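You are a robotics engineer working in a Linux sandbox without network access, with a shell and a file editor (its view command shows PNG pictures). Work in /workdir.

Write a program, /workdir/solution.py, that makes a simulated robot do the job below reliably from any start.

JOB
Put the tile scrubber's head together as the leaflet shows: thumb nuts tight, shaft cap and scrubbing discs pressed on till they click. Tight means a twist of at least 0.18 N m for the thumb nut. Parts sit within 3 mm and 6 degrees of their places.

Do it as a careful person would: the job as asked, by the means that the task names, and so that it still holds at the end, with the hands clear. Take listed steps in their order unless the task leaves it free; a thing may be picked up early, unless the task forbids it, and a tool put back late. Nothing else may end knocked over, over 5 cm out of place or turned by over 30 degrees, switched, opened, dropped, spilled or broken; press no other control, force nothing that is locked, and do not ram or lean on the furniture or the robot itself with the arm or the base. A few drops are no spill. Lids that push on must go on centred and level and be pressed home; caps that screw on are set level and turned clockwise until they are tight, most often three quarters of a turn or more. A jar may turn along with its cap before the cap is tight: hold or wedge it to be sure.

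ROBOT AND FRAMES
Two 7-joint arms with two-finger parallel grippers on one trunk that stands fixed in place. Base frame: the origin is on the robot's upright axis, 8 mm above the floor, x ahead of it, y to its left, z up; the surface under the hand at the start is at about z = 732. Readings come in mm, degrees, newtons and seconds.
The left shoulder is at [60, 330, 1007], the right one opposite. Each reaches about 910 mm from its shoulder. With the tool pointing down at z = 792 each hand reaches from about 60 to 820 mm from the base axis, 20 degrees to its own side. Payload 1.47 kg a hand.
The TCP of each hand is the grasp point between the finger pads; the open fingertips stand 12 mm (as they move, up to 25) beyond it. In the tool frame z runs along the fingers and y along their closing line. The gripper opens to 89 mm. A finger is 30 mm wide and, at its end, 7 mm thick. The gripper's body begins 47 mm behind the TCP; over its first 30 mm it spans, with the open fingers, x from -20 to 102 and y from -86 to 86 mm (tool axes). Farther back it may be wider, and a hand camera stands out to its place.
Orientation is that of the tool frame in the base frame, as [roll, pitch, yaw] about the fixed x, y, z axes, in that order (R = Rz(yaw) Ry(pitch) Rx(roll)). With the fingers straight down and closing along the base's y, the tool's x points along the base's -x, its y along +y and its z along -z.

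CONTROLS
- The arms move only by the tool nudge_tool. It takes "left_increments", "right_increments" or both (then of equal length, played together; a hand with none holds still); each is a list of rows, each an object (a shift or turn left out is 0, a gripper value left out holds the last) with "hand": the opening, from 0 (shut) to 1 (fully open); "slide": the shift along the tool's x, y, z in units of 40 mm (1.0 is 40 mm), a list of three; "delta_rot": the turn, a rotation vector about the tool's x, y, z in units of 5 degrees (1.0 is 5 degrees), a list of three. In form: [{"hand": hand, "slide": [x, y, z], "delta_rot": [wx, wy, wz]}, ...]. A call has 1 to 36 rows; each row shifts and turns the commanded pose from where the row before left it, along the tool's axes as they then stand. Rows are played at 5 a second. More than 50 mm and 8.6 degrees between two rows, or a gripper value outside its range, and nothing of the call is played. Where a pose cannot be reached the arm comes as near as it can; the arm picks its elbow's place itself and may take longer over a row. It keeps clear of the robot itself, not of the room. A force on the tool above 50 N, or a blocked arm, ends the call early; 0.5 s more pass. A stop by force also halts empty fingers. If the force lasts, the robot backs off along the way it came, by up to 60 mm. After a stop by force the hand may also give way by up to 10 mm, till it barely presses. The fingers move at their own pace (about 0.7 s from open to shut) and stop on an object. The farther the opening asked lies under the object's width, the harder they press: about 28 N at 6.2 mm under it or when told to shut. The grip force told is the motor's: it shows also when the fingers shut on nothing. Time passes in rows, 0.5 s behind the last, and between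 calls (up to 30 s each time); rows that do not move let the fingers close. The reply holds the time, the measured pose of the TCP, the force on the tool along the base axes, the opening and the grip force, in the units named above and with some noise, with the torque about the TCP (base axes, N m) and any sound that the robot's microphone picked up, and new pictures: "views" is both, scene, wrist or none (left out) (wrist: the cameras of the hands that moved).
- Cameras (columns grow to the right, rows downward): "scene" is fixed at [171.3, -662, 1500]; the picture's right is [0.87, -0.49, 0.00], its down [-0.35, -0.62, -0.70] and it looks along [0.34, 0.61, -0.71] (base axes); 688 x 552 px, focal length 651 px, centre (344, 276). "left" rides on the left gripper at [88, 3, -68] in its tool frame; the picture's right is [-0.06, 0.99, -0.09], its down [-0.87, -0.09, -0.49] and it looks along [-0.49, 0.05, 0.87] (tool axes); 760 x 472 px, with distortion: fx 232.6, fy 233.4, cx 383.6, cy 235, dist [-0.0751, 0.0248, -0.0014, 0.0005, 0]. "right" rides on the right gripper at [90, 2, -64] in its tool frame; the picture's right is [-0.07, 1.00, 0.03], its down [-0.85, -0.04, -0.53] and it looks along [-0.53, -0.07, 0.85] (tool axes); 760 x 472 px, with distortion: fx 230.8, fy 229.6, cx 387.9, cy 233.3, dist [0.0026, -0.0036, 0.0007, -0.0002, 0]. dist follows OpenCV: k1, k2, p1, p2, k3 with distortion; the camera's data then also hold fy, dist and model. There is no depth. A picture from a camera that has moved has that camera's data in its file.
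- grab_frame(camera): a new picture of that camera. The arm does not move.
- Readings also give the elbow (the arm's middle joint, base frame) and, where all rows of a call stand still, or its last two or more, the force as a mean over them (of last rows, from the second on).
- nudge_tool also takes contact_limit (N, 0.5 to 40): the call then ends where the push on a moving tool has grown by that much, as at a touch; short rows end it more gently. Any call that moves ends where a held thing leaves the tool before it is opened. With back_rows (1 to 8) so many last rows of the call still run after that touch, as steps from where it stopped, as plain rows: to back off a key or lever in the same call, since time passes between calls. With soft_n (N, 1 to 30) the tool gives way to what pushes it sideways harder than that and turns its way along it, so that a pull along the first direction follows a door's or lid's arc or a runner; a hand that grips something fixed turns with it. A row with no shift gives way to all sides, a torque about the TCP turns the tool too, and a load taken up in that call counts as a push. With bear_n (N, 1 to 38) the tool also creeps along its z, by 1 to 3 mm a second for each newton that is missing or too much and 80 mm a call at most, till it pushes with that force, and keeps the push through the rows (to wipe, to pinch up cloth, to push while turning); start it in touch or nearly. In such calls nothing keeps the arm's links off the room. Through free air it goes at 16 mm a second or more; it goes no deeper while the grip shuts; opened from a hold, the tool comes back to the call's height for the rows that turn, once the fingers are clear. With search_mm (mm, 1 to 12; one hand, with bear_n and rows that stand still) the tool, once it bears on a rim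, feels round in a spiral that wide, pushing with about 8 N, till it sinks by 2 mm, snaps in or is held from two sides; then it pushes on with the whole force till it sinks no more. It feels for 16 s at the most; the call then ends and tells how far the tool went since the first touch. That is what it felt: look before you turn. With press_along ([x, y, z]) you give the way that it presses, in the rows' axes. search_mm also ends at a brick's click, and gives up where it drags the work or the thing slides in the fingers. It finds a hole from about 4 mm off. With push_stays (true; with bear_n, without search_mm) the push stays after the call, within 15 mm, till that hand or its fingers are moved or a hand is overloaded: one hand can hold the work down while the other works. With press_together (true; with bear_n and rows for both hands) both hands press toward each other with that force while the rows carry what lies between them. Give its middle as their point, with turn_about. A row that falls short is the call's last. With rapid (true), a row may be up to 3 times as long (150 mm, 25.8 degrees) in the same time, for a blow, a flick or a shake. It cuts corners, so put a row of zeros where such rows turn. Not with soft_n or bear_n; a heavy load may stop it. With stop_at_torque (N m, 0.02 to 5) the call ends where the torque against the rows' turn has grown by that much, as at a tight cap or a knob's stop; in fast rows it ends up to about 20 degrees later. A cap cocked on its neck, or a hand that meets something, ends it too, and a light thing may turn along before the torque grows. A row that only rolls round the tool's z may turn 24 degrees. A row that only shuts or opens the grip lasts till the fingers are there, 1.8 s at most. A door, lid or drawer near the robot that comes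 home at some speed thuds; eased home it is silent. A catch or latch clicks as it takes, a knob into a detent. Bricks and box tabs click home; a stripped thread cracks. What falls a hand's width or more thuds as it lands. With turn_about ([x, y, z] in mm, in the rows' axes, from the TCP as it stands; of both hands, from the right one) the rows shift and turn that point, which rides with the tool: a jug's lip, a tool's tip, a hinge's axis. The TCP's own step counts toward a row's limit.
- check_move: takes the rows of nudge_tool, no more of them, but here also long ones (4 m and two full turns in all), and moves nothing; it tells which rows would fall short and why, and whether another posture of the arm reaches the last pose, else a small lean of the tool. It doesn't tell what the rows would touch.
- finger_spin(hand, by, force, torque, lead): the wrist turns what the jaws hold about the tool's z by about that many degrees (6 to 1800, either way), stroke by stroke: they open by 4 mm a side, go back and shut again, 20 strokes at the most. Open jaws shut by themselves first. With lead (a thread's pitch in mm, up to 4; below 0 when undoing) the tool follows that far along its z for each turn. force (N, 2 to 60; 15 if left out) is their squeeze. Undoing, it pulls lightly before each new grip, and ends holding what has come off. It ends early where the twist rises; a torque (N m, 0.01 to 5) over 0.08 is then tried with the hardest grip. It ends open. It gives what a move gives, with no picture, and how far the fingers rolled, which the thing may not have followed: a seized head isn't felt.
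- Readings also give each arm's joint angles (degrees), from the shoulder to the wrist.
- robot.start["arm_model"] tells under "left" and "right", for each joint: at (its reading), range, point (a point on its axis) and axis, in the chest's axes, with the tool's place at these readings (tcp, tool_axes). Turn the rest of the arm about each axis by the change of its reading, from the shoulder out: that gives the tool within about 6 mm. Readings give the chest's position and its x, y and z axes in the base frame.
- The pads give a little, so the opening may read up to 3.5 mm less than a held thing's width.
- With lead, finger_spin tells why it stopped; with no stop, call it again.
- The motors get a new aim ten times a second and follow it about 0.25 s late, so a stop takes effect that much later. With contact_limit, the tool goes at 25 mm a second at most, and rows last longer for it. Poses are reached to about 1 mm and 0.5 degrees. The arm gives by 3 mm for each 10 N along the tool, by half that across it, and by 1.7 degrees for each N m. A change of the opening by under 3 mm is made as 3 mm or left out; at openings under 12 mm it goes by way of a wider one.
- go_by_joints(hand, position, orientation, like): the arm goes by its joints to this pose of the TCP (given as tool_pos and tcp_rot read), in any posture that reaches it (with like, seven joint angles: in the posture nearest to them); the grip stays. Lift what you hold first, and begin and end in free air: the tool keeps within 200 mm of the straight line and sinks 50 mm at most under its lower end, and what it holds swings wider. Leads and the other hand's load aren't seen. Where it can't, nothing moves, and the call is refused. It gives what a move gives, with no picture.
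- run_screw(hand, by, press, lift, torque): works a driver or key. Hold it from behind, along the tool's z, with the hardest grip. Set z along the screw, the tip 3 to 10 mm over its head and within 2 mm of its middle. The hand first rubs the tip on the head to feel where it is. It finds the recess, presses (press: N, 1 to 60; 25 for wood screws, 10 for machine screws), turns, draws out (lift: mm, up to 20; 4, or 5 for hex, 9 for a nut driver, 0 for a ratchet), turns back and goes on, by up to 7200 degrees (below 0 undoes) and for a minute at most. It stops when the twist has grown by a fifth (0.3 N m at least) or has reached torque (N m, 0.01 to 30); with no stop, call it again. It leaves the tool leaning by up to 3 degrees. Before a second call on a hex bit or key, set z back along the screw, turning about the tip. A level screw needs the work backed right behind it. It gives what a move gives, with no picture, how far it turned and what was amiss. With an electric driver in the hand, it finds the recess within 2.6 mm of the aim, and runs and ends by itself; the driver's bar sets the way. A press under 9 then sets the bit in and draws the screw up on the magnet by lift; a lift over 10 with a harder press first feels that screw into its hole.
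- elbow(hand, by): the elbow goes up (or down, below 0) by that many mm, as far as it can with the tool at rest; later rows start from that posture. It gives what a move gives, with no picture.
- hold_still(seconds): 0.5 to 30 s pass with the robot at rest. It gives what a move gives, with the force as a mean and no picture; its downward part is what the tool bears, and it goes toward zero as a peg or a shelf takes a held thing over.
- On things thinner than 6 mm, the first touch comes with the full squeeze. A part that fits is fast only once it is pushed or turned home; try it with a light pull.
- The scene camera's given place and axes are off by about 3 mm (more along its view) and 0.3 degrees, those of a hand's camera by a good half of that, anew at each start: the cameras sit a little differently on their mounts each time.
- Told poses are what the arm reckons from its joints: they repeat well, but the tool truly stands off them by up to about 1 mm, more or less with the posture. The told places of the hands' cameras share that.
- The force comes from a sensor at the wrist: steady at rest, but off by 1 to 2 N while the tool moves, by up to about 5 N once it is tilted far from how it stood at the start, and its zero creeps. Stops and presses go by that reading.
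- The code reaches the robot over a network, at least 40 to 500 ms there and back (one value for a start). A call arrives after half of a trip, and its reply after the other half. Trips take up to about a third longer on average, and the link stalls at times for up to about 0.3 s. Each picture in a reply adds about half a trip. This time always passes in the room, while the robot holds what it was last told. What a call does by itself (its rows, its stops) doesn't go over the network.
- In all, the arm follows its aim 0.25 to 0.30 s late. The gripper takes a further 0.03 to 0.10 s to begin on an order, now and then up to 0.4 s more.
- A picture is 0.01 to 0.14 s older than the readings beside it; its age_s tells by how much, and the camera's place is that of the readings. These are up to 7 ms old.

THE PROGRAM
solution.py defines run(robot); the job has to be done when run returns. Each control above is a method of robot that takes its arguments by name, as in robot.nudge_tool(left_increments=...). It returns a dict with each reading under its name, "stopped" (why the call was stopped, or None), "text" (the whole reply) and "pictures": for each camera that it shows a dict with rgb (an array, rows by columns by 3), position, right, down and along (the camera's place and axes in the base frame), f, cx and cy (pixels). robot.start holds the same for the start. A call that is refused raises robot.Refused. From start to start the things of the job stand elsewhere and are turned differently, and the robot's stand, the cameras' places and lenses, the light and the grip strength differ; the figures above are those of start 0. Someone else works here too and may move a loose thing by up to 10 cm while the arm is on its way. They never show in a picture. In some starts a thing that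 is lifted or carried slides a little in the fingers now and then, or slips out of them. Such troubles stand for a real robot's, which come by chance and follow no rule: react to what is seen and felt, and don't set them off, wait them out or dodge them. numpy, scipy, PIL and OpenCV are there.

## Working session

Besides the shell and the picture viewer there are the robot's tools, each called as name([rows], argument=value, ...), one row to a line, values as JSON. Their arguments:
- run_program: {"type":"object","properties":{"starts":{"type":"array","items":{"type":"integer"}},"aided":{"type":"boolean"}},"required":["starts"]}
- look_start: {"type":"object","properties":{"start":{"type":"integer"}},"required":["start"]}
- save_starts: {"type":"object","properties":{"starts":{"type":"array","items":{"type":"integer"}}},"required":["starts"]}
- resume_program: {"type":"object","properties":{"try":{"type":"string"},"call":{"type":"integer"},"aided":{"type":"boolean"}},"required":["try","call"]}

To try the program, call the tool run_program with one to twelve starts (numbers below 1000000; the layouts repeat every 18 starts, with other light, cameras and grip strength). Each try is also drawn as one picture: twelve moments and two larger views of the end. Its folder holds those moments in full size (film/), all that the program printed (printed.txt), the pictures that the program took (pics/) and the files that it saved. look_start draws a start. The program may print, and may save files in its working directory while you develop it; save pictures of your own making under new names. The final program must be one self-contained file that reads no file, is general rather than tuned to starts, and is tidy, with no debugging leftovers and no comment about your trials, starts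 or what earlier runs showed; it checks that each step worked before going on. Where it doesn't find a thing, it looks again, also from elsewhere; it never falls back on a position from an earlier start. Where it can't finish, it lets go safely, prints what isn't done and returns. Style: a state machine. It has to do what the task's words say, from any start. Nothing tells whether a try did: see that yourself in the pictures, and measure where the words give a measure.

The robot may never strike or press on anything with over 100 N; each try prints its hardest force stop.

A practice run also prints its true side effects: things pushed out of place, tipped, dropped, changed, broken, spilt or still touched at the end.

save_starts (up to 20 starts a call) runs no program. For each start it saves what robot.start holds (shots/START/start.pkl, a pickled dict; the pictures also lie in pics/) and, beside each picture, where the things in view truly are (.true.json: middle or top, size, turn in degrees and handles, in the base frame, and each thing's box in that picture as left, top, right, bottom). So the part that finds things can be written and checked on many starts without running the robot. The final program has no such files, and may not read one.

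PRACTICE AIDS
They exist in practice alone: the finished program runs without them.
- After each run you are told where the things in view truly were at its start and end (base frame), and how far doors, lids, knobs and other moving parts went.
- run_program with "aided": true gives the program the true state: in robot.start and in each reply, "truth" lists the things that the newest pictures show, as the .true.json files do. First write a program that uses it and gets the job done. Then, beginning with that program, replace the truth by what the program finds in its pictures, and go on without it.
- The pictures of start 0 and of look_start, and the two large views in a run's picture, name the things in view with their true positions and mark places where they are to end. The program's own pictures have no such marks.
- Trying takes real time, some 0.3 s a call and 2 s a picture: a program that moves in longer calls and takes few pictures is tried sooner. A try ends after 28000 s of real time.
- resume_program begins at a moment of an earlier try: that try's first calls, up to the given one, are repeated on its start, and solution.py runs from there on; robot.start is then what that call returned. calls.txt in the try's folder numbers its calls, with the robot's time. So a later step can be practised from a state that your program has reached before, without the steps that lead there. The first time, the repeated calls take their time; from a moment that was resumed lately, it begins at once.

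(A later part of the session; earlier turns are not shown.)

run_program(starts=[124,125,126,127,128,129,130,131,132,133,134,135])

```text
start 124: the program ran to its end; ended at 1423 s after 593 calls; force stops 0; side effects: none; picture: runs/025_start124/film.png
truly, at the start (base frame, mm): brass pinion middle [467.0, 129.0, 759.0], turned -43.0 degrees; gear cover middle [590.0, -395.0, 760.0], turned 44.0 degrees; bronze bush middle [413.0, 61.0, 752.0], turned 84.0 degrees; nylon gear middle [458.0, -394.0, 765.0], turned 168.0 degrees; bronze bush middle [471.0, 28.0, 759.0], turned -179.0 degrees; nylon gear middle [701.0, 1.0, 765.0], turned 147.0 degrees; bronze bush middle [504.0, 7.0, 759.0], turned 45.0 degrees; nylon gear middle [599.0, 171.0, 765.0], turned 126.0 degrees; shaft cap middle [408.0, -27.0, 742.0], turned -150.0 degrees; thumb nut middle [433.0, -227.0, 756.0], turned -138.0 degrees; scrubbing disc middle [456.0, -280.0, 764.0], turned 62.0 degrees; thumb nut middle [718.0, 124.0, 756.0], turned -108.0 degrees; scrubbing disc middle [593.0, -37.0, 764.0], turned -156.0 degrees; thumb nut middle [502.0, 203.0, 756.0], turned -83.0 degrees; scrubbing disc middle [348.0, -542.0, 760.0], turned -92.0 degrees; scrubber housing middle [603.0, -187.0, 784.0], turned -96.0 degrees
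truly, at the end (base frame, mm): gear cover middle [576.0, -184.0, 814.0], turned 24.0 degrees; nylon gear middle [550.0, -218.0, 802.0], turned -167.0 degrees; nylon gear middle [618.0, -189.0, 802.0], turned 179.0 degrees; nylon gear middle [558.0, -146.0, 802.0], turned 86.0 degrees; thumb nut middle [602.0, -243.0, 814.0], turned -133.0 degrees; scrubbing disc middle [618.0, -189.0, 824.0], turned 11.0 degrees; thumb nut middle [512.0, -178.0, 814.0], turned -110.0 degrees; scrubbing disc middle [550.0, -218.0, 824.0], turned -166.0 degrees; thumb nut middle [613.0, -132.0, 814.0], turned 23.0 degrees; scrubbing disc middle [558.0, -146.0, 824.0], turned -114.0 degrees; scrubber housing middle [602.0, -187.0, 784.0], turned -96.0 degrees; tile scrubber board middle [561.0, -182.0, 759.0], turned -96.0 degrees
inspect: the shaft cap is not where it was seen
approach: something has been moved

start 125: the program ran to its end; ended at 3134 s after 1059 calls; force stops 2, the hardest at 86 N; side effects: scrubber brush2 on the floor; picture: runs/025_start125/film.png
truly, at the start (base frame, mm): brass pinion middle [607.0, 41.0, 762.0], turned 27.0 degrees; gear cover middle [527.0, -409.0, 762.0], turned -47.0 degrees; bronze bush middle [478.0, 54.0, 762.0], turned 174.0 degrees; nylon gear middle [486.0, -5.0, 768.0], turned 103.0 degrees; bronze bush middle [489.0, 138.0, 762.0], turned -177.0 degrees; nylon gear middle [309.0, -383.0, 768.0], turned -145.0 degrees; bronze bush middle [343.0, 88.0, 762.0], turned 55.0 degrees; nylon gear middle [380.0, 211.0, 768.0], turned 26.0 degrees; shaft cap middle [313.0, -104.0, 757.0], turned 154.0 degrees; thumb nut middle [289.0, 169.0, 751.0], turned -150.0 degrees; scrubbing disc middle [318.0,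 -157.0, 766.0], turned 126.0 degrees; thumb nut middle [338.0, 37.0, 759.0], turned -118.0 degrees; scrubbing disc middle [519.0, 234.0, 766.0], turned 91.0 degrees; thumb nut middle [441.0, 268.0, 751.0], turned 3.0 degrees; scrubbing disc middle [296.0, -521.0, 766.0], turned -47.0 degrees; scrubber housing middle [491.0, -137.0, 786.0], turned -92.0 degrees
truly, at the end (base frame, mm): gear cover middle [469.0, -138.0, 816.0], turned 28.0 degrees; nylon gear middle [510.0, -139.0, 805.0], turned 4.0 degrees; thumb nut middle [405.0, -137.0, 817.0], turned 101.0 degrees; scrubbing disc middle [446.0, -174.0, 826.0], turned 92.0 degrees; thumb nut middle [499.0, -194.0, 817.0], turned -13.0 degrees; scrubbing disc middle [448.0, -101.0, 826.0], turned -19.0 degrees; thumb nut middle [502.0, -83.0, 817.0], turned 16.0 degrees; scrubber housing middle [495.0, -139.0, 786.0], turned -91.0 degrees; tile scrubber board middle [450.0, -136.0, 761.0], turned -92.0 degrees
truly, parts that move: teal card box right front ear turns from 90 (shut) to 0 (open) degrees: -0 at the start, -0 to -0 on the way, -0 at the end; teal card box right side turns from 90 (shut) to 0 (open) degrees: 0 at the start, 0 to 0 on the way, 0 at the end
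pick: the bush is not in the grip as it should be
set_down: the right arm was stopped: stopped in row 1 (right hand): the held thing left the tool; the commanded pose is now the measured one
align: something is in the way of the scrubbing disc
set_down: the right arm was stopped: stopped in row 16 (right hand): the force on the tool passed its limit at 86 N (the readings are from after the stop); the commanded pose is now the measured one
set_down: the right arm was stopped: stopped in row 4 (right hand): the force on the tool passed its limit at 54 N (the readings are from after the stop); the commanded pose is now the measured one
insert: the scrubbing disc does not go on
insert: the scrubbing disc does not go on
insert: the scrubbing disc does not go on
survey: no scrubbing disc is in sight
survey: no scrubbing disc is in sight
survey: no scrubbing disc is in sight
survey: no scrubbing disc is in sight
Not fitted: scrubbing disc

start 126: the program ran to its end; ended at 1151 s after 445 calls; force stops 0; side effects: none; picture: runs/025_start126/film.png
truly, at the start (base frame, mm): brass pinion middle [395.0, 279.0, 755.0], turned 0.0 degrees; gear cover middle [579.0, -208.0, 756.0], turned 81.0 degrees; bronze bush middle [438.0, 323.0, 755.0], turned 176.0 degrees; nylon gear middle [457.0, -240.0, 761.0], turned 87.0 degrees; bronze bush middle [640.0, 296.0, 755.0], turned 140.0 degrees; nylon gear middle [623.0, 213.0, 761.0], turned -133.0 degrees; bronze bush middle [478.0, 348.0, 755.0], turned 34.0 degrees; nylon gear middle [385.0, -131.0, 761.0], turned -179.0 degrees; shaft cap middle [401.0, -198.0, 750.0], turned -70.0 degrees; thumb nut middle [406.0, 200.0, 752.0], turned 73.0 degrees; scrubbing disc middle [562.0, 326.0, 760.0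], turned -84.0 degrees; thumb nut middle [522.0, 232.0, 752.0], turned -156.0 degrees; scrubbing disc middle [392.0, -33.0, 760.0], turned -101.0 degrees; thumb nut middle [586.0, 145.0, 752.0], turned 126.0 degrees; scrubbing disc middle [459.0, -390.0, 760.0], turned -154.0 degrees; scrubber housing middle [563.0, -4.0, 780.0], turned -85.0 degrees
truly, at the end (base frame, mm): gear cover middle [536.0, -6.0, 810.0], turned 154.0 degrees; nylon gear middle [512.0, 29.0, 798.0], turned -159.0 degrees; thumb nut middle [472.0, -11.0, 810.0], turned 117.0 degrees; scrubbing disc middle [512.0, 29.0, 820.0], turned -125.0 degrees; thumb nut middle [572.0, -59.0, 810.0], turned -113.0 degrees; scrubbing disc middle [577.0, -3.0, 820.0], turned -100.0 degrees; thumb nut middle [563.0, 52.0, 810.0], turned 168.0 degrees; scrubbing disc middle [517.0, -44.0, 820.0], turned -144.0 degrees
align: the left arm was stopped: stopped in row 8 (left hand): the held thing left the tool; the commanded pose is now the measured one
align: the left arm was stopped: stopped in row 16 (left hand): the held thing left the tool; the commanded pose is now the measured one

start 127: the program ran to its end; ended at 1224 s after 484 calls; force stops 0; side effects: none; picture: runs/025_start127/film.png
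truly, at the start (base frame, mm): brass pinion middle [343.0, 329.0, 768.0], turned -149.0 degrees; gear cover middle [585.0, -321.0, 769.0], turned -56.0 degrees; bronze bush middle [564.0, -133.0, 768.0], turned 29.0 degrees; nylon gear middle [463.0, 251.0, 774.0], turned -151.0 degrees; bronze bush middle [367.0, 164.0, 768.0], turned -134.0 degrees; nylon gear middle [310.0, 73.0, 771.0], turned 165.0 degrees; bronze bush middle [482.0, 184.0, 768.0], turned -49.0 degrees; nylon gear middle [403.0, -270.0, 774.0], turned 85.0 degrees; shaft cap middle [551.0, 271.0, 763.0], turned 169.0 degrees; thumb nut middle [568.0, 299.0, 765.0], turned 115.0 degrees; scrubbing disc middle [476.0, 332.0, 773.0], turned 64.0 degrees; thumb nut middle [495.0, 128.0, 765.0], turned 120.0 degrees; scrubbing disc middle [355.0, -79.0, 773.0], turned 31.0 degrees; thumb nut middle [365.0, 211.0, 765.0], turned 0.0 degrees; scrubbing disc middle [362.0, -169.0, 773.0], turned -34.0 degrees; scrubber housing middle [531.0, -30.0, 793.0], turned -86.0 degrees
truly, at the end (base frame, mm): gear cover middle [504.0, -31.0, 823.0], turned -86.0 degrees; nylon gear middle [479.0, 4.0, 811.0], turned 148.0 degrees; thumb nut middle [531.0, 26.0, 823.0], turned 138.0 degrees; scrubbing disc middle [479.0, 4.0, 833.0], turned 4.0 degrees; thumb nut middle [540.0, -84.0, 823.0], turned 112.0 degrees; scrubbing disc middle [485.0, -70.0, 833.0], turned -9.0 degrees; thumb nut middle [440.0, -36.0, 823.0], turned 44.0 degrees; scrubbing disc middle [545.0, -29.0, 833.0], turned 16.0 degrees
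pick: the cover has moved
approach: something has been moved

start 128: the program ran to its end; ended at 1082 s after 413 calls; force stops 0; side effects: none; picture: runs/025_start128/film.png
truly, at the start (base frame, mm): brass pinion middle [394.0, 35.0, 760.0], turned -55.0 degrees; gear cover middle [645.0, -114.0, 760.0], turned 61.0 degrees; bronze bush middle [436.0, 379.0, 760.0], turned -65.0 degrees; nylon gear middle [399.0, -25.0, 766.0], turned -179.0 degrees; bronze bush middle [479.0, 415.0, 760.0], turned 105.0 degrees; nylon gear middle [416.0, -141.0, 766.0], turned -25.0 degrees; bronze bush middle [397.0, 421.0, 760.0], turned 36.0 degrees; nylon gear middle [411.0, 106.0, 766.0], turned -55.0 degrees; shaft cap middle [394.0, 201.0, 755.0], turned 62.0 degrees; thumb nut middle [441.0, 443.0, 757.0], turned 135.0 degrees; scrubbing disc middle [554.0, 312.0, 764.0], turned -179.0 degrees; thumb nut middle [594.0, 457.0, 757.0], turned -132.0 degrees; scrubbing disc middle [628.0, 398.0, 764.0], turned -152.0 degrees; thumb nut middle [418.0, 320.0, 757.0], turned 6.0 degrees; scrubbing disc middle [667.0, 248.0, 764.0], turned -163.0 degrees; scrubber housing middle [589.0, 74.0, 784.0], turned -87.0 degrees
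truly, at the end (base frame, mm): gear cover middle [562.0, 72.0, 814.0], turned 33.0 degrees; nylon gear middle [604.0, 74.0, 803.0], turned -41.0 degrees; thumb nut middle [592.0, 128.0, 815.0], turned -161.0 degrees; scrubbing disc middle [539.0, 107.0, 824.0], turned 140.0 degrees; thumb nut middle [597.0, 18.0, 815.0], turned -171.0 degrees; scrubbing disc middle [604.0, 74.0, 824.0], turned -172.0 degrees; thumb nut middle [499.0, 68.0, 815.0], turned 60.0 degrees; scrubbing disc middle [544.0, 34.0, 824.0], turned 178.0 degrees

start 129: the program ran to its end; ended at 1122 s after 418 calls; force stops 0; side effects: none; picture: runs/025_start129/film.png
truly, at the start (base frame, mm): brass pinion middle [500.0, 370.0, 768.0], turned 1.0 degrees; gear cover middle [701.0, -266.0, 769.0], turned 63.0 degrees; bronze bush middle [464.0, 308.0, 768.0], turned -31.0 degrees; nylon gear middle [508.0, -400.0, 774.0], turned -57.0 degrees; bronze bush middle [686.0, 146.0, 768.0], turned 7.0 degrees; nylon gear middle [542.0, -236.0, 774.0], turned -6.0 degrees; bronze bush middle [656.0, 244.0, 768.0], turned -113.0 degrees; nylon gear middle [636.0, 335.0, 774.0], turned -154.0 degrees; shaft cap middle [698.0, -115.0, 763.0], turned -34.0 degrees; thumb nut middle [721.0, 262.0, 765.0], turned 172.0 degrees; scrubbing disc middle [478.0, -82.0, 773.0], turned 151.0 degrees; thumb nut middle [450.0, 139.0, 765.0], turned 165.0 degrees; scrubbing disc middle [458.0, 10.0, 773.0], turned 84.0 degrees; thumb nut middle [424.0, 352.0, 765.0], turned 125.0 degrees; scrubbing disc middle [582.0, 177.0, 773.0], turned 14.0 degrees; scrubber housing middle [644.0, -2.0, 793.0], turned -84.0 degrees
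truly, at the end (base frame, mm): gear cover middle [618.0, -4.0, 823.0], turned 35.0 degrees; nylon gear middle [660.0, -1.0, 811.0], turned -21.0 degrees; thumb nut middle [554.0, -10.0, 823.0], turned -17.0 degrees; scrubbing disc middle [600.0, -42.0, 833.0], turned 171.0 degrees; thumb nut middle [655.0, -57.0, 823.0], turned -90.0 degrees; scrubbing disc middle [660.0, -1.0, 833.0], turned 74.0 degrees; thumb nut middle [645.0, 54.0, 823.0], turned 178.0 degrees; scrubbing disc middle [594.0, 30.0, 833.0], turned 83.0 degrees

start 130: the program ran to its end; ended at 1185 s after 442 calls; force stops 0; side effects: none; picture: runs/025_start130/film.png
truly, at the start (base frame, mm): brass pinion middle [389.0, 235.0, 764.0], turned -158.0 degrees; gear cover middle [613.0, -287.0, 765.0], turned 1.0 degrees; bronze bush middle [517.0, 358.0, 764.0], turned 66.0 degrees; nylon gear middle [480.0, -141.0, 770.0], turned 96.0 degrees; bronze bush middle [462.0, 243.0, 764.0], turned 95.0 degrees; nylon gear middle [541.0, 157.0, 770.0], turned -49.0 degrees; bronze bush middle [616.0, 289.0, 764.0], turned 20.0 degrees; nylon gear middle [595.0, 372.0, 770.0], turned 160.0 degrees; shaft cap middle [622.0, 165.0, 759.0], turned 59.0 degrees; thumb nut middle [620.0, 201.0, 761.0], turned 144.0 degrees; scrubbing disc middle [425.0, -13.0, 769.0], turned -12.0 degrees; thumb nut middle [371.0, 296.0, 761.0], turned 65.0 degrees; scrubbing disc middle [409.0, -226.0, 769.0], turned -37.0 degrees; thumb nut middle [453.0, 286.0, 761.0], turned -32.0 degrees; scrubbing disc middle [452.0, -334.0, 769.0], turned 35.0 degrees; scrubber housing middle [591.0, -14.0, 789.0], turned -86.0 degrees
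truly, at the end (base frame, mm): gear cover middle [564.0, -15.0, 819.0], turned 34.0 degrees; nylon gear middle [540.0, 20.0, 807.0], turned -56.0 degrees; thumb nut middle [600.0, -69.0, 819.0], turned -173.0 degrees; scrubbing disc middle [540.0, 20.0, 829.0], turned -122.0 degrees; thumb nut middle [500.0, -20.0, 819.0], turned 108.0 degrees; scrubbing disc middle [605.0, -13.0, 829.0], turned 3.0 degrees; thumb nut middle [592.0, 42.0, 819.0], turned 28.0 degrees; scrubbing disc middle [545.0, -53.0, 829.0], turned 74.0 degrees

start 131: the program ran to its end; ended at 1326 s after 545 calls; force stops 0; side effects: none; picture: runs/025_start131/film.png
truly, at the start (base frame, mm): brass pinion middle [398.0, 50.0, 772.0], turned -62.0 degrees; gear cover middle [603.0, -247.0, 773.0], turned -167.0 degrees; bronze bush middle [421.0, -99.0, 772.0], turned -98.0 degrees; nylon gear middle [491.0, -342.0, 778.0], turned -89.0 degrees; bronze bush middle [647.0, 181.0, 772.0], turned -28.0 degrees; nylon gear middle [426.0, 390.0, 778.0], turned 89.0 degrees; bronze bush middle [681.0, 339.0, 765.0], turned -145.0 degrees; nylon gear middle [388.0, -17.0, 778.0], turned -178.0 degrees; shaft cap middle [575.0, 224.0, 767.0], turned 37.0 degrees; thumb nut middle [471.0, 233.0, 769.0], turned 109.0 degrees; scrubbing disc middle [641.0, 289.0, 777.0], turned 156.0 degrees; thumb nut middle [344.0, 221.0, 762.0], turned 51.0 degrees; scrubbing disc middle [608.0, -73.0, 777.0], turned -26.0 degrees; thumb nut middle [615.0, 342.0, 769.0], turned 1.0 degrees; scrubbing disc middle [515.0, 404.0, 777.0], turned 36.0 degrees; scrubber housing middle [568.0, 41.0, 797.0], turned -86.0 degrees
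truly, at the end (base frame, mm): gear cover middle [540.0, 40.0, 827.0], turned -86.0 degrees; nylon gear middle [516.0, 75.0, 815.0], turned -170.0 degrees; thumb nut middle [569.0, 97.0, 827.0], turned 169.0 degrees; scrubbing disc middle [516.0, 75.0, 837.0], turned 156.0 degrees; thumb nut middle [576.0, -13.0, 827.0], turned -142.0 degrees; scrubbing disc middle [521.0, 2.0, 837.0], turned 64.0 degrees; thumb nut middle [477.0, 35.0, 827.0], turned 125.0 degrees; scrubbing disc middle [582.0, 42.0, 837.0], turned -103.0 degrees
pick: the thumb nut has moved
inspect: the thumb nut is not where it was seen

start 132: the program ran to its end; ended at 1131 s after 456 calls; force stops 0; side effects: none; picture: runs/025_start132/film.png
truly, at the start (base frame, mm): brass pinion middle [439.0, 105.0, 756.0], turned -148.0 degrees; gear cover middle [564.0, -203.0, 756.0], turned -55.0 degrees; bronze bush middle [514.0, 205.0, 756.0], turned 25.0 degrees; nylon gear middle [622.0, 111.0, 762.0], turned 64.0 degrees; bronze bush middle [552.0, 224.0, 756.0], turned 110.0 degrees; nylon gear middle [442.0, 246.0, 762.0], turned -47.0 degrees; bronze bush middle [392.0, 88.0, 756.0], turned -162.0 degrees; nylon gear middle [372.0, -276.0, 762.0], turned 127.0 degrees; shaft cap middle [396.0, -66.0, 751.0], turned -5.0 degrees; thumb nut middle [486.0, 346.0, 753.0], turned -63.0 degrees; scrubbing disc middle [390.0, -142.0, 760.0], turned 165.0 degrees; thumb nut middle [421.0, 13.0, 753.0], turned 173.0 degrees; scrubbing disc middle [620.0, 336.0, 760.0], turned 134.0 degrees; thumb nut middle [415.0, 320.0, 753.0], turned 127.0 degrees; scrubbing disc middle [443.0, -392.0, 756.0], turned -23.0 degrees; scrubber housing middle [580.0, 4.0, 780.0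], turned -93.0 degrees
truly, at the end (base frame, mm): gear cover middle [554.0, 7.0, 810.0], turned -93.0 degrees; nylon gear middle [534.0, 45.0, 799.0], turned 54.0 degrees; thumb nut middle [588.0, 60.0, 811.0], turned -5.0 degrees; scrubbing disc middle [531.0, -29.0, 820.0], turned -95.0 degrees; thumb nut middle [583.0, -50.0, 811.0], turned -92.0 degrees; scrubbing disc middle [534.0, 45.0, 820.0], turned 94.0 degrees; thumb nut middle [489.0, 10.0, 811.0], turned 173.0 degrees; scrubbing disc middle [595.0, 5.0, 820.0], turned -80.0 degrees

start 133: the program ran to its end; ended at 1064 s after 426 calls; force stops 0; side effects: none; picture: runs/025_start133/film.png
truly, at the start (base frame, mm): brass pinion middle [544.0, 385.0, 757.0], turned -116.0 degrees; gear cover middle [634.0, -226.0, 758.0], turned -125.0 degrees; bronze bush middle [422.0, 86.0, 757.0], turned 130.0 degrees; nylon gear middle [549.0, 265.0, 763.0], turned 31.0 degrees; bronze bush middle [728.0, 225.0, 757.0], turned -147.0 degrees; nylon gear middle [646.0, 181.0, 763.0], turned -17.0 degrees; bronze bush middle [415.0, 271.0, 757.0], turned -141.0 degrees; nylon gear middle [656.0, 398.0, 763.0], turned 91.0 degrees; shaft cap middle [504.0, 178.0, 752.0], turned 81.0 degrees; thumb nut middle [491.0, 380.0, 754.0], turned 130.0 degrees; scrubbing disc middle [451.0, -88.0, 762.0], turned -5.0 degrees; thumb nut middle [701.0, 313.0, 754.0], turned 59.0 degrees; scrubbing disc middle [464.0, -203.0, 762.0], turned 48.0 degrees; thumb nut middle [445.0, 357.0, 754.0], turned 107.0 degrees; scrubbing disc middle [475.0, -307.0, 762.0], turned -172.0 degrees; scrubber housing middle [624.0, 20.0, 782.0], turned -87.0 degrees
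truly, at the end (base frame, mm): gear cover middle [597.0, 19.0, 812.0], turned -88.0 degrees; nylon gear middle [639.0, 21.0, 800.0], turned -25.0 degrees; thumb nut middle [632.0, -35.0, 812.0], turned 46.0 degrees; scrubbing disc middle [639.0, 21.0, 822.0], turned -24.0 degrees; thumb nut middle [626.0, 76.0, 812.0], turned 64.0 degrees; scrubbing disc middle [575.0, 55.0, 822.0], turned 8.0 degrees; thumb nut middle [533.0, 16.0, 812.0], turned 163.0 degrees; scrubbing disc middle [578.0, -19.0, 822.0], turned -161.0 degrees

start 134: the program ran to its end; ended at 1210 s after 482 calls; force stops 0; side effects: none; picture: runs/025_start134/film.png
truly, at the start (base frame, mm): brass pinion middle [462.0, 203.0, 760.0], turned 157.0 degrees; gear cover middle [649.0, -256.0, 761.0], turned 83.0 degrees; bronze bush middle [719.0, 168.0, 760.0], turned 99.0 degrees; nylon gear middle [464.0, -315.0, 766.0], turned 173.0 degrees; bronze bush middle [543.0, 260.0, 760.0], turned -100.0 degrees; nylon gear middle [567.0, -97.0, 766.0], turned 64.0 degrees; bronze bush middle [512.0, 134.0, 760.0], turned 158.0 degrees; nylon gear middle [682.0, -101.0, 766.0], turned 130.0 degrees; shaft cap middle [416.0, -132.0, 745.0], turned -31.0 degrees; thumb nut middle [764.0, 274.0, 750.0], turned 75.0 degrees; scrubbing disc middle [622.0, 271.0, 765.0], turned 36.0 degrees; thumb nut middle [577.0, 138.0, 757.0], turned 74.0 degrees; scrubbing disc middle [558.0, 413.0, 765.0], turned -30.0 degrees; thumb nut middle [437.0, 394.0, 757.0], turned 36.0 degrees; scrubbing disc middle [494.0, 11.0, 765.0], turned -95.0 degrees; scrubber housing middle [648.0, 38.0, 785.0], turned -87.0 degrees
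truly, at the end (base frame, mm): gear cover middle [621.0, 37.0, 815.0], turned 153.0 degrees; nylon gear middle [602.0, -1.0, 803.0], turned 140.0 degrees; thumb nut middle [656.0, -17.0, 815.0], turned -156.0 degrees; scrubbing disc middle [597.0, 72.0, 825.0], turned 16.0 degrees; thumb nut middle [557.0, 33.0, 815.0], turned 39.0 degrees; scrubbing disc middle [662.0, 39.0, 825.0], turned -73.0 degrees; thumb nut middle [650.0, 94.0, 815.0], turned 100.0 degrees; scrubbing disc middle [602.0, -1.0, 825.0], turned -95.0 degrees

start 135: the program ran to its end; ended at 1304 s after 527 calls; force stops 0; side effects: none; picture: runs/025_start135/film.png
truly, at the start (base frame, mm): brass pinion middle [599.0, 80.0, 767.0], turned 30.0 degrees; gear cover middle [518.0, -300.0, 767.0], turned 71.0 degrees; bronze bush middle [420.0, 268.0, 767.0], turned 134.0 degrees; nylon gear middle [299.0, -42.0, 770.0], turned -32.0 degrees; bronze bush middle [306.0, 160.0, 767.0], turned 30.0 degrees; nylon gear middle [603.0, 209.0, 773.0], turned 65.0 degrees; bronze bush middle [485.0, 162.0, 767.0], turned -110.0 degrees; nylon gear middle [347.0, -258.0, 773.0], turned -96.0 degrees; shaft cap middle [296.0, 26.0, 750.0], turned -102.0 degrees; thumb nut middle [344.0, 306.0, 764.0], turned -152.0 degrees; scrubbing disc middle [299.0, -137.0, 767.0], turned -133.0 degrees; thumb nut middle [403.0, 98.0, 764.0], turned -35.0 degrees; scrubbing disc middle [430.0, 320.0, 771.0], turned -138.0 degrees; thumb nut middle [302.0, 217.0, 764.0], turned -61.0 degrees; scrubbing disc middle [348.0, -395.0, 771.0], turned -30.0 degrees; scrubber housing middle [510.0, -49.0, 791.0], turned -87.0 degrees
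truly, at the end (base frame, mm): gear cover middle [482.0, -51.0, 821.0], turned 152.0 degrees; nylon gear middle [524.0, -49.0, 810.0], turned -75.0 degrees; thumb nut middle [512.0, 6.0, 822.0], turned -30.0 degrees; scrubbing disc middle [524.0, -49.0, 831.0], turned -156.0 degrees; thumb nut middle [418.0, -53.0, 822.0], turned -2.0 degrees; scrubbing disc middle [459.0, -14.0, 831.0], turned -168.0 degrees; thumb nut middle [516.0, -105.0, 822.0], turned -18.0 degrees; scrubbing disc middle [463.0, -88.0, 831.0], turned -30.0 degrees
```

```bash
cd /workdir && dev/sum 025 && grep -n "TROUBLE\|^# PART" runs/025_start125/log.txt | cut -c1-200
```

```text
025_start124: P@26(2.2,0.4) N0.7 N0.8 N0.5 P@26(1.9,0.7) P@20(2.2,0.7) P@20(1.9,0.7) seated 8 min 0.46 dz -1.1 searches 3 setdowns 4
025_start125: P@20(0.9,-0.3) N0.0 N-0.5 N0.1 P@26(1.2,-0.3) P@20(1.1,-0.1) P@32(1.5,0.0) seated 8 min 0.53 dz 0.8 searches 10 setdowns 10
025_start126: P@20(1.3,-0.2) N0.4 N0.4 N0.6 P@32(1.4,-0.2) P@20(1.0,-0.0) P@26(1.9,0.4) seated 8 min 0.45 dz -1.1 searches 1 setdowns 0
025_start127: P@20(1.6,-0.6) N0.1 N0.1 N0.2 P@26(1.5,0.2) P@26(1.6,0.2) P@32(1.6,0.3) seated 8 min 0.47 dz -0.9 searches 2 setdowns 1
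025_start128: P@26(1.5,-0.3) N-0.0 N-0.1 N0.1 P@32(1.6,-0.1) P@32(1.4,-0.1) P@26(1.3,-0.1) seated 8 min 0.51 dz 0.7 searches 1 setdowns 0
025_start129: P@20(1.4,-0.1) N0.2 N0.1 N0.1 P@20(1.4,0.1) P@32(1.5,0.1) P@20(1.5,0.3) seated 8 min 0.42 dz -1.3 searches 0 setdowns 0
025_start130: P@12(2.1,0.7) N0.4 N0.6 N0.7 P@26(1.7,0.4) P@26(1.7,0.2) P@26(1.6,0.1) seated 8 min 0.44 dz -1.3 searches 1 setdowns 1
025_start131: P@20(1.7,-0.0) N0.2 N0.1 N0.2 P@20(1.3,-0.1) P@26(0.6,-0.9) P@32(1.3,-0.2) seated 8 min 0.57 dz 1.4 searches 3 setdowns 2
025_start132: P@26(2.3,-0.1) N-0.2 N-0.3 N1.0 P@20(2.2,0.8) P@32(2.4,0.7) P@26(1.2,-0.3) seated 8 min 0.53 dz -1.0 searches 0 setdowns 1
025_start133: P@20(0.8,-0.8) N-0.7 N-0.6 N-0.7 P@20(2.0,0.9) P@26(2.1,0.7) P@32(1.0,-0.6) seated 8 min 0.42 dz -1.1 searches 0 setdowns 0
025_start134: P@26(1.7,-0.2) N-0.0 N0.2 N0.4 P@26(1.4,-0.1) P@26(1.6,-0.0) P@20(1.4,0.2) seated 8 min 0.44 dz -1.2 searches 4 setdowns 2
025_start135: P@26(2.2,0.8) N0.9 N0.9 N0.8 P@26(3.0,1.6) P@32(1.9,0.7) P@32(2.0,0.6) seated 8 min 0.41 dz -0.9 searches 3 setdowns 3
51:# PART pinion [136.   181.53  11.  ] 0.0 to [0. 0. 0.]
91:# PART shaft cap [-152.16   28.7     6.  ] 0.0 to [0. 0. 0.]
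136:# PART bush [-129.27  220.99   11.  ] 0.0 to [42. -0.  0.]
153:# TROUBLE the bush is not in the grip as it should be
159:# TROUBLE the right arm was stopped: stopped in row 1 (right hand): the held thing left the tool; the commanded pose is now the measured one
177:# PART bush [-129.12  221.49   11.  ] 0.0 to [-21.   -36.37   0.  ]
222:# PART bush [ 15.59 275.99  11.  ] 0.0 to [-21.    36.37   0.  ]
265:# PART bush [  8.47 190.14  11.42] 0.0 to [42. -0.  0.]
310:# PART gear [-95.85 345.44  16.5 ] 0.0 to [-21.    36.37   0.  ]
351:# PART gear [ 17.93 131.32  16.92] 0.0 to [42. -0.  0.]
393:# PART gear [-147.22 -250.67   16.5 ] 0.0 to [-21.   -36.37   0.  ]
434:# PART cover [  70.5  -270.18   11.5 ] 0.0 to [0. 0. 0.]
476:# PART thumb nut [-133.58  168.69    8.  ] 0.0 to [ 32.   -55.43   0.  ]
525:# PART thumb nut [-186.99  298.38    0.63] 68.65 to [-64.   0.   0.]
577:# PART thumb nut [-129.54  195.89    8.  ] 0.0 to [-64.   0.   0.]
628:# PART thumb nut [-40.18 403.95   0.63] 88.31 to [32.   55.43  0.  ]
678:# PART thumb nut [-90.99 335.83   8.  ] 0.0 to [32.   55.43  0.  ]
728:# PART scrubbing disc [-154.15 -389.1    15.92] 0.0 to [-21.   -36.37   0.  ]
773:# PART scrubbing disc [-144.42  -24.71   15.5 ] 0.0 to [42. -0.  0.]
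797:# TROUBLE something is in the way of the scrubbing disc
803:# TROUBLE the right arm was stopped: stopped in row 16 (right hand): the force on the tool passed its limit at 86 N (the readings are from after the stop); the 
809:# TROUBLE the right arm was stopped: stopped in row 4 (right hand): the force on the tool passed its limit at 54 N (the readings are from after the stop); the c
853:# PART scrubbing disc [ -95.74 -140.06   15.56] 179.86 to [-21.   -36.37   0.  ]
901:# PART scrubbing disc [ -62.9  -189.26   15.08] 0.0 to [-21.   -36.37   0.  ]
947:# TROUBLE the scrubbing disc does not go on
967:# PART scrubbing disc [ -72.23 -190.84   15.5 ] 0.0 to [-21.   -36.37   0.  ]
1004:# TROUBLE the scrubbing disc does not go on
1097:# PART scrubbing disc [ -70.21 -187.87   15.08] 0.0 to [42. -0.  0.]
1136:# TROUBLE the scrubbing disc does not go on
1156:# PART scrubbing disc [ -69.34 -189.36   15.5 ] 0.0 to [-21.   -36.37   0.  ]
1210:# PART scrubbing disc [ 11.95 377.32  15.08] 0.0 to [-21.    36.37   0.  ]
1331:# TROUBLE no scrubbing disc is in sight
1410:# TROUBLE no scrubbing disc is in sight
1489:# TROUBLE no scrubbing disc is in sight
1568:# TROUBLE no scrubbing disc is in sight
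```

View /workdir/runs/025_start125/film.png

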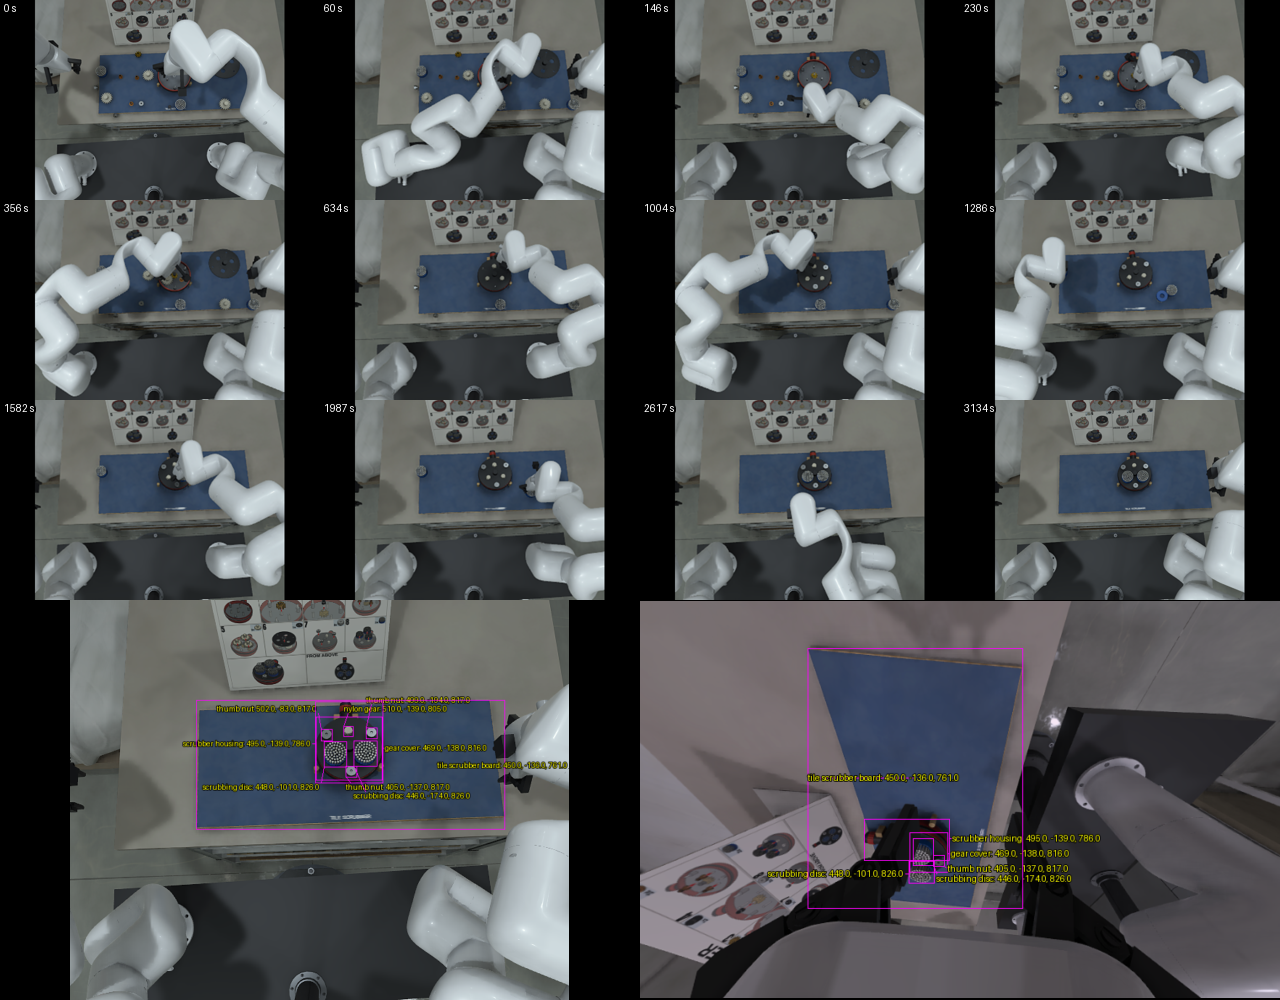

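```bash
cd /workdir && dev/lg 025_start125 728 856 215
```

```text
728 t2048.2 r n=2 cl=10 P[374.6,-320.7,792.0] R[1.7] F[1.1,-0.4,-1.0] Tz0.0 w55.6 
# STATE align
729 t2051.5 r n=12 P[439.3,-172.3,872.8] R[11.8] F[1.1,-0.5,-1.0] Tz0.0 w55.6 
# inhand scrubbing disc 0.78 [-0.82  0.41  0.  ] 0.11 free 0.81 [-0.75  0.15  0.04] [ 0.57  0.06 -0.  ]
# housing 0.26 [2.35 0.12 0.  ] 2.65
731 t2053.4 r n=1 P[440.4,-173.0,872.7] R[11.8] F[1.1,-0.5,-0.9] Tz0.0 w55.6 
732 t2055.2 r n=5 cl=5 P[440.5,-172.4,850.2] R[11.8] F[0.8,-0.6,-0.8] Tz0.0 w55.6 
# miss [-0.1   0.13  0.31  0.04  0.31  0.  ]
# STATE insert
733 t2056.7 r n=3 cl=4.0 P[440.7,-172.7,847.3] R[11.8] F[0.9,-0.3,-0.6] Tz0.0 w55.6 { row 3: touch}
# height 70.79 [-0.3   0.43]
734 t2074.2 r n=5 bear_n=8 search_mm=3 P[440.8,-172.9,845.3] R[11.1] F[3.5,0.5,5.0] Tz-0.11 w55.2 {'the right tool went since the first touch': [-0.9,-0.2,-1.8]}
# searched 68.78 [-0.4   0.63]
735 t2075.4 r n=3 cl=4.0 P[440.9,-173.1,845.7] R[11.4] F[3.7,-0.3,0.6] Tz-0.09 w55.2 { row 2: touch}
# height 69.18 [-0.5   0.83]
736 t2092.8 r n=5 bear_n=8 search_mm=3 P[440.5,-172.4,845.5] R[15.0] F[-0.8,3.3,5.9] Tz-0.05 w55.2 {'the right tool went since the first touch': [-0.4,0.6,0.0]}
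# searched 68.99 [-0.1   0.13]
737 t2094.0 r n=3 cl=4.0 P[440.7,-173.6,845.8] R[15.5] F[1.1,-0.1,1.8] Tz0.0 w55.2 { row 2: touch}
# height 69.29 [-0.3   1.33]
738 t2105.7 r n=5 bear_n=8 search_mm=3 P[444.7,-171.9,836.6] R[178.6,0.2,15.6] F[0.6,-1.1,1.4] Tz0.0 w55.2 { row 5: it sank and bears again,or is held from two sides; the commanded pose is now the measured one','the
# searched 60.11 [-4.3  -0.37]
739 t2106.7 r n=1 cl=4.0 P[445.2,-172.1,836.4] R[178.6,0.1,15.5] F[-0.2,-1.5,4.3] Tz0.0 w55.2 
# height 59.91 [-4.8  -0.17]
# STATE fasten
# STATE press
740 t2108.4 r n=1 P[445.0,-172.1,836.4] R[178.6,0.1,15.5] F[1.1,-0.6,-0.3] Tz0.0 w63.2 
741 t2110.0 r n=4 P[444.9,-173.2,871.6] R[15.4] F[1.0,-0.5,-0.6] Tz-0.01 w63.2 
742 t2111.4 r n=1 P[445.2,-173.2,870.9] R[15.4] F[1.0,-0.7,-0.6] Tz0.0 w0.0 
743 t2112.4 r n=1 P[445.0,-173.4,871.8] R[15.4] F[1.0,-0.4,-0.5] Tz0.0 w0.0 
744 t2114.1 r n=11 cl=3 P[445.1,-172.9,867.1] R[15.4] F[0.8,-0.5,0.2] Tz0.0 w0.0 { row 5: touch}
745 t2115.9 r n=5 bear_n=12 soft_n=4 P[445.6,-172.8,866.8] R[15.4] F[-1.2,-1.1,10.9] Tz0.0 w0.0 
746 t2117.8 r n=5 bear_n=20 soft_n=4 P[445.6,-172.6,865.9] R[15.4] F[-2.3,-2.3,18.1] Tz0.01 w0.0 {'heard': 'snap'}
# pressed snap 20 1.11 -0.09
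747 t2119.8 r n=6 P[442.6,-174.0,892.2] R[15.4] F[1.0,-0.5,-0.8] Tz0.01 w0.0 
# STATE record
# STATE choose
# PART scrubbing disc [ 11.95 377.32  15.08] 0.0 to [-21.    36.37   0.  ]
# STATE approach
# grasp costs [1.4 1.4 1.4]
748 t2121.0 r n=2 P[442.6,-173.9,955.1] R[15.4] F[0.9,-0.8,-0.6] Tz0.0 w0.0 
749 t2123.2 go_by_ r  P[349.2,-430.4,1010.3] R[-90.4] F[0.7,-0.5,-0.3] Tz0.01 w0.0 
# grasp left (np.float64(1.4734699193048495), array([0., 0., 0.])) 0.0 55.6 71.6 [0.   0.   9.06]
751 t2126.6 l n=12 P[518.8,234.8,915.2] R[1.2] F[0.7,-0.3,0.5] Tz0.0 w72.0 
# STATE pick
753 t2132.1 l n=11 cl=10 P[518.3,235.3,810.9] R[1.3] F[0.3,-0.2,0.0] Tz0.01 w72.0 
# close 0.74 [-0.18  0.29  0.  ]
# two views [ 0.07 -0.05  0.  ] free [-0.07 -0.06 -0.19]
755 t2135.9 l n=8 cl=5 P[518.1,234.7,775.4] R[1.4] F[0.4,0.3,0.4] Tz0.01 w72.0 
756 t2137.9 l n=1 P[518.0,234.7,775.4] R[1.4] F[0.6,0.4,0.5] Tz0.01 w56.0 
# held [ 0.35  0.03 24.93]
757 t2139.3 l n=2 cl=10 P[518.3,235.0,792.3] R[1.4] F[0.5,0.4,0.1] Tz0.01 w56.0 
# STATE align
758 t2144.2 l n=20 P[448.1,-99.2,873.0] R[-108.4] F[0.2,-0.3,0.0] Tz0.0 w56.0 
# inhand scrubbing disc 0.65 [ 0.32 -0.07  0.  ] -0.23 free 0.69 [0.4  0.06 0.11] [-0.32  0.59 -0.  ]
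# housing 0.6 [3.64 1.67 0.  ] 5.21
760 t2146.1 l n=1 P[448.8,-99.3,873.7] R[-108.4] F[0.3,0.2,0.3] Tz0.01 w56.0 
761 t2147.9 l n=5 cl=5 P[449.4,-99.8,849.6] R[-108.4] F[0.3,-0.1,0.0] Tz0.01 w56.0 
762 t2148.9 l n=1 P[448.3,-99.6,849.7] R[-108.4] F[0.3,-0.3,-0.1] Tz0.01 w56.0 
# miss [ 0.02 -0.11 -0.3   0.19 -0.06 -0.  ]
# STATE insert
763 t2150.6 l n=4 cl=4.0 P[448.3,-99.8,843.2] R[-108.4] F[0.7,-0.1,0.2] Tz0.01 w56.0 
764 t2152.0 l n=2 cl=4.0 P[448.8,-99.8,836.8] R[-108.4] F[0.5,-0.1,1.2] Tz0.01 w56.0 { row 2: touch}
# height 61.4 [-0.48  0.09]
# STATE fasten
# STATE press
765 t2153.2 l n=1 P[448.8,-99.7,836.7] R[-108.4] F[0.4,0.0,0.3] Tz0.01 w64.0 
766 t2155.0 l n=4 P[447.8,-100.6,872.6] R[-108.4] F[0.4,-0.4,0.5] Tz0.01 w64.0 
767 t2156.6 l n=1 P[447.4,-100.8,872.6] R[-108.4] F[0.5,-0.2,0.5] Tz0.01 w0.0 
768 t2157.6 l n=1 P[448.6,-100.8,872.6] R[-108.4] F[0.6,-0.2,0.3] Tz0.01 w0.0 
769 t2159.4 l n=11 cl=3 P[448.8,-101.2,867.1] R[-108.4] F[0.2,-0.2,0.8] Tz0.02 w0.0 { row 5: touch}
770 t2161.2 l n=5 bear_n=12 soft_n=4 P[449.3,-101.9,866.9] R[-108.4] F[-1.4,2.8,13.1] Tz0.01 w0.0 
771 t2163.0 l n=5 bear_n=20 soft_n=4 P[449.4,-102.3,866.7] R[-108.4] F[-1.7,4.2,19.8] Tz0.01 w0.0 
772 t2164.8 l n=5 bear_n=26 soft_n=4 P[449.2,-102.0,866.6] R[-108.4] F[-1.4,3.4,26.1] Tz0.01 w0.0 
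773 t2166.6 l n=5 bear_n=32 soft_n=4 P[449.1,-101.9,865.6] R[-108.5] F[-2.2,4.0,31.8] Tz0.03 w0.0 {'heard': 'snap'}
# pressed snap 32 1.53 0.03
774 t2168.6 l n=6 P[447.0,-97.5,881.1] R[-108.5] F[0.3,0.0,0.3] Tz0.01 w0.0 
# STATE record
# STATE choose
# STATE survey
775 t2169.8 l n=2 P[446.5,-97.0,954.9] R[-108.5] F[0.2,0.0,-0.4] Tz0.01 w0.0 
776 t2172.9 go_by_ l  P[349.8,430.2,1010.3] R[90.0] F[0.6,0.2,0.3] Tz0.01 w0.0 
777 t2176.8 l n=14 P[446.4,-157.3,914.7] R[-179.9,-17.1,85.3] F[0.8,-0.5,0.9] Tz0.04 w88.8 
779 t2179.5 l n=3 P[457.6,-28.6,914.6] R[-179.9,-17.1,85.3] F[0.7,-0.1,0.4] Tz0.04 w88.8 
781 t2181.3 l n=3 P[468.1,102.0,914.1] R[-179.9,-16.9,85.2] F[1.0,-0.2,0.5] Tz0.05 w88.8 
783 t2183.3 l n=3 P[479.0,231.5,915.1] R[-179.9,-17.0,85.3] F[0.5,-0.5,0.4] Tz0.03 w88.8 
785 t2185.6 l n=1 P[479.3,232.0,954.8] R[-179.9,-17.1,85.3] F[1.0,0.0,0.3] Tz0.05 w88.8 
786 t2187.8 go_by_ l  P[349.4,430.2,1009.5] R[89.8] F[0.1,-0.1,0.7] Tz0.01 w88.8 
787 t2191.1 r n=8 P[446.4,-116.5,915.0] R[179.6,-17.1,-94.1] F[0.9,-0.9,-0.7] Tz-0.04 w88.4 
789 t2193.8 r n=3 P[438.6,-244.5,914.6] R[179.7,-16.9,-94.2] F[0.7,-0.8,-0.8] Tz-0.03 w88.8 
791 t2195.7 r n=3 P[428.3,-376.1,915.2] R[179.6,-16.7,-94.2] F[0.9,-0.7,-0.6] Tz-0.04 w88.8 
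793 t2197.5 r n=3 P[417.4,-505.4,915.3] R[179.6,-16.7,-94.7] F[1.0,-0.7,-0.6] Tz-0.04 w88.8 
# audit scrubbing disc 2 0.82
# audit scrubbing disc 2 0.8
795 t2229.1 r n=1 P[417.7,-505.1,956.1] R[179.8,-16.9,-94.7] F[0.8,-1.0,-0.8] Tz-0.04 w88.8 
796 t2230.5 go_by_ r  P[350.4,-429.0,1009.6] R[-90.0] F[0.8,-0.8,-0.7] Tz0.0 w88.8 
797 t2233.7 r n=8 P[582.8,-414.7,827.6] R[-91.7] F[1.0,-0.9,-0.8] Tz0.0 w59.6 
799 t2235.3 r n=2 P[581.1,-474.1,826.1] R[-91.4] F[0.9,-0.5,-0.4] Tz0.0 w59.6 
801 t2237.8 r n=2 P[579.9,-524.0,825.4] R[-91.5] F[0.8,-0.5,-0.6] Tz-0.01 w59.6 
803 t2239.5 r n=2 P[527.2,-473.2,826.0] R[-91.5] F[1.2,-0.6,-0.2] Tz0.0 w59.6 
805 t2262.1 r n=4 P[526.6,-473.1,955.9] R[-91.5] F[0.7,-0.8,-0.9] Tz-0.01 w59.6 
806 t2264.7 go_by_ r  P[350.8,-430.2,1010.2] R[-90.0] F[1.1,-0.6,-0.8] Tz0.0 w59.6 
807 t2268.9 l n=13 P[597.0,52.3,826.1] R[88.6] F[0.4,0.0,0.7] Tz0.01 w59.6 
809 t2270.5 l n=2 P[596.7,111.3,825.2] R[88.5] F[0.5,-0.1,0.5] Tz0.02 w59.6 
811 t2272.1 l n=2 P[598.1,160.7,824.8] R[88.6] F[0.3,0.3,0.3] Tz0.01 w59.6 
813 t2273.9 l n=2 P[597.0,110.7,825.2] R[88.6] F[0.4,-0.1,0.2] Tz0.0 w59.6 
815 t2302.3 l n=4 P[596.5,111.5,955.0] R[88.6] F[0.0,0.3,-0.2] Tz0.0 w59.6 
816 t2305.4 go_by_ l  P[350.3,430.5,1010.6] R[90.1] F[0.4,0.0,0.7] Tz0.0 w59.6 
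817 t2309.2 l n=11 P[596.6,132.0,825.3] R[88.4] F[0.5,0.0,0.4] Tz0.0 w59.6 
819 t2311.7 l n=2 P[540.9,193.0,825.7] R[88.5] F[0.0,0.1,0.1] Tz0.0 w59.6 
821 t2313.3 l n=2 P[600.3,241.7,825.0] R[88.4] F[0.8,-0.6,-0.2] Tz0.0 w59.6 
823 t2314.9 l n=2 P[598.1,192.5,825.8] R[88.5] F[0.2,0.3,0.2] Tz0.01 w59.6 
825 t2345.0 l n=4 P[597.8,192.6,954.9] R[88.4] F[0.1,-0.1,-0.3] Tz0.01 w59.6 
826 t2347.2 go_by_ l  P[350.1,429.7,1010.3] R[90.1] F[0.7,0.0,-0.1] Tz0.01 w59.6 
827 t2350.8 r n=10 P[589.0,-141.6,900.7] R[-91.4] F[0.9,-1.1,-0.8] Tz0.0 w59.6 
829 t2353.2 r n=2 P[587.9,-200.6,900.7] R[-91.4] F[0.9,-0.8,-0.6] Tz0.0 w59.6 
831 t2354.8 r n=2 P[586.0,-250.1,900.2] R[-91.3] F[0.8,-0.6,-0.7] Tz-0.01 w59.6 
833 t2356.4 r n=2 P[588.4,-201.6,900.4] R[-91.9] F[0.9,-1.3,-0.7] Tz0.0 w59.6 
835 t2372.0 r n=2 P[588.3,-200.9,955.4] R[-91.8] F[1.4,-1.1,-1.2] Tz0.0 w59.6 
836 t2374.2 go_by_ r  P[350.2,-429.9,1009.6] R[-89.9] F[0.9,-0.6,-0.7] Tz-0.01 w59.6 
837 t2378.1 r n=11 P[471.8,-27.9,903.4] R[-91.6] F[1.2,-0.8,-0.8] Tz0.01 w59.6 
839 t2380.0 r n=3 P[539.8,-90.4,901.9] R[-91.7] F[1.0,-1.0,-0.7] Tz0.0 w59.6 
841 t2382.6 r n=2 P[468.6,-135.9,901.7] R[-91.6] F[1.0,-0.7,-1.0] Tz-0.01 w59.6 
843 t2384.2 r n=2 P[400.5,-85.3,901.8] R[-91.7] F[0.9,-1.2,-0.9] Tz-0.01 w59.6 
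# hunted 138 (0.81, 1, array([-21.,  36.,  75.])) (0.8, 1, array([-21.,  36.,  75.])) (0.8, 1, array([-21.,  36.,  75.])) (0.79, 1, array([-21.,  36.,  75.]))
# FOUND 0 + 14 missing ['scrubbing disc'] odd []
# TROUBLE no scrubbing disc is in sight
# STATE recover
845 t2415.7 r n=1 P[400.0,-84.1,916.3] R[-91.6] F[1.1,-0.9,-1.1] Tz-0.01 w59.6 
# STATE choose
# STATE survey
846 t2416.8 r n=1 P[400.1,-85.4,956.2] R[-91.6] F[1.2,-0.6,-1.0] Tz-0.01 w59.6 
847 t2418.7 go_by_ r  P[350.0,-430.3,1010.1] R[-90.1] F[1.2,-0.3,-0.8] Tz-0.01 w59.6 
848 t2421.4 r n=8 P[450.4,-115.3,915.3] R[-180.0,-17.1,-91.3] F[1.4,-1.1,-0.5] Tz-0.08 w88.8 
850 t2423.2 r n=3 P[446.8,-247.1,915.6] R[180.0,-16.9,-91.6] F[1.1,-0.9,-0.8] Tz-0.06 w88.8 
852 t2425.1 r n=3 P[443.0,-377.2,915.5] R[179.9,-16.9,-91.5] F[1.1,-1.0,-0.6] Tz-0.05 w88.8 
854 t2426.9 r n=3 P[440.7,-506.9,916.3] R[180.0,-16.8,-91.5] F[1.1,-0.5,-0.7] Tz-0.06 w88.8 
856 t2428.3 r n=1 P[439.5,-506.0,956.0] R[-180.0,-17.0,-91.5] F[1.0,-0.6,-0.9] Tz-0.06 w88.4 
```

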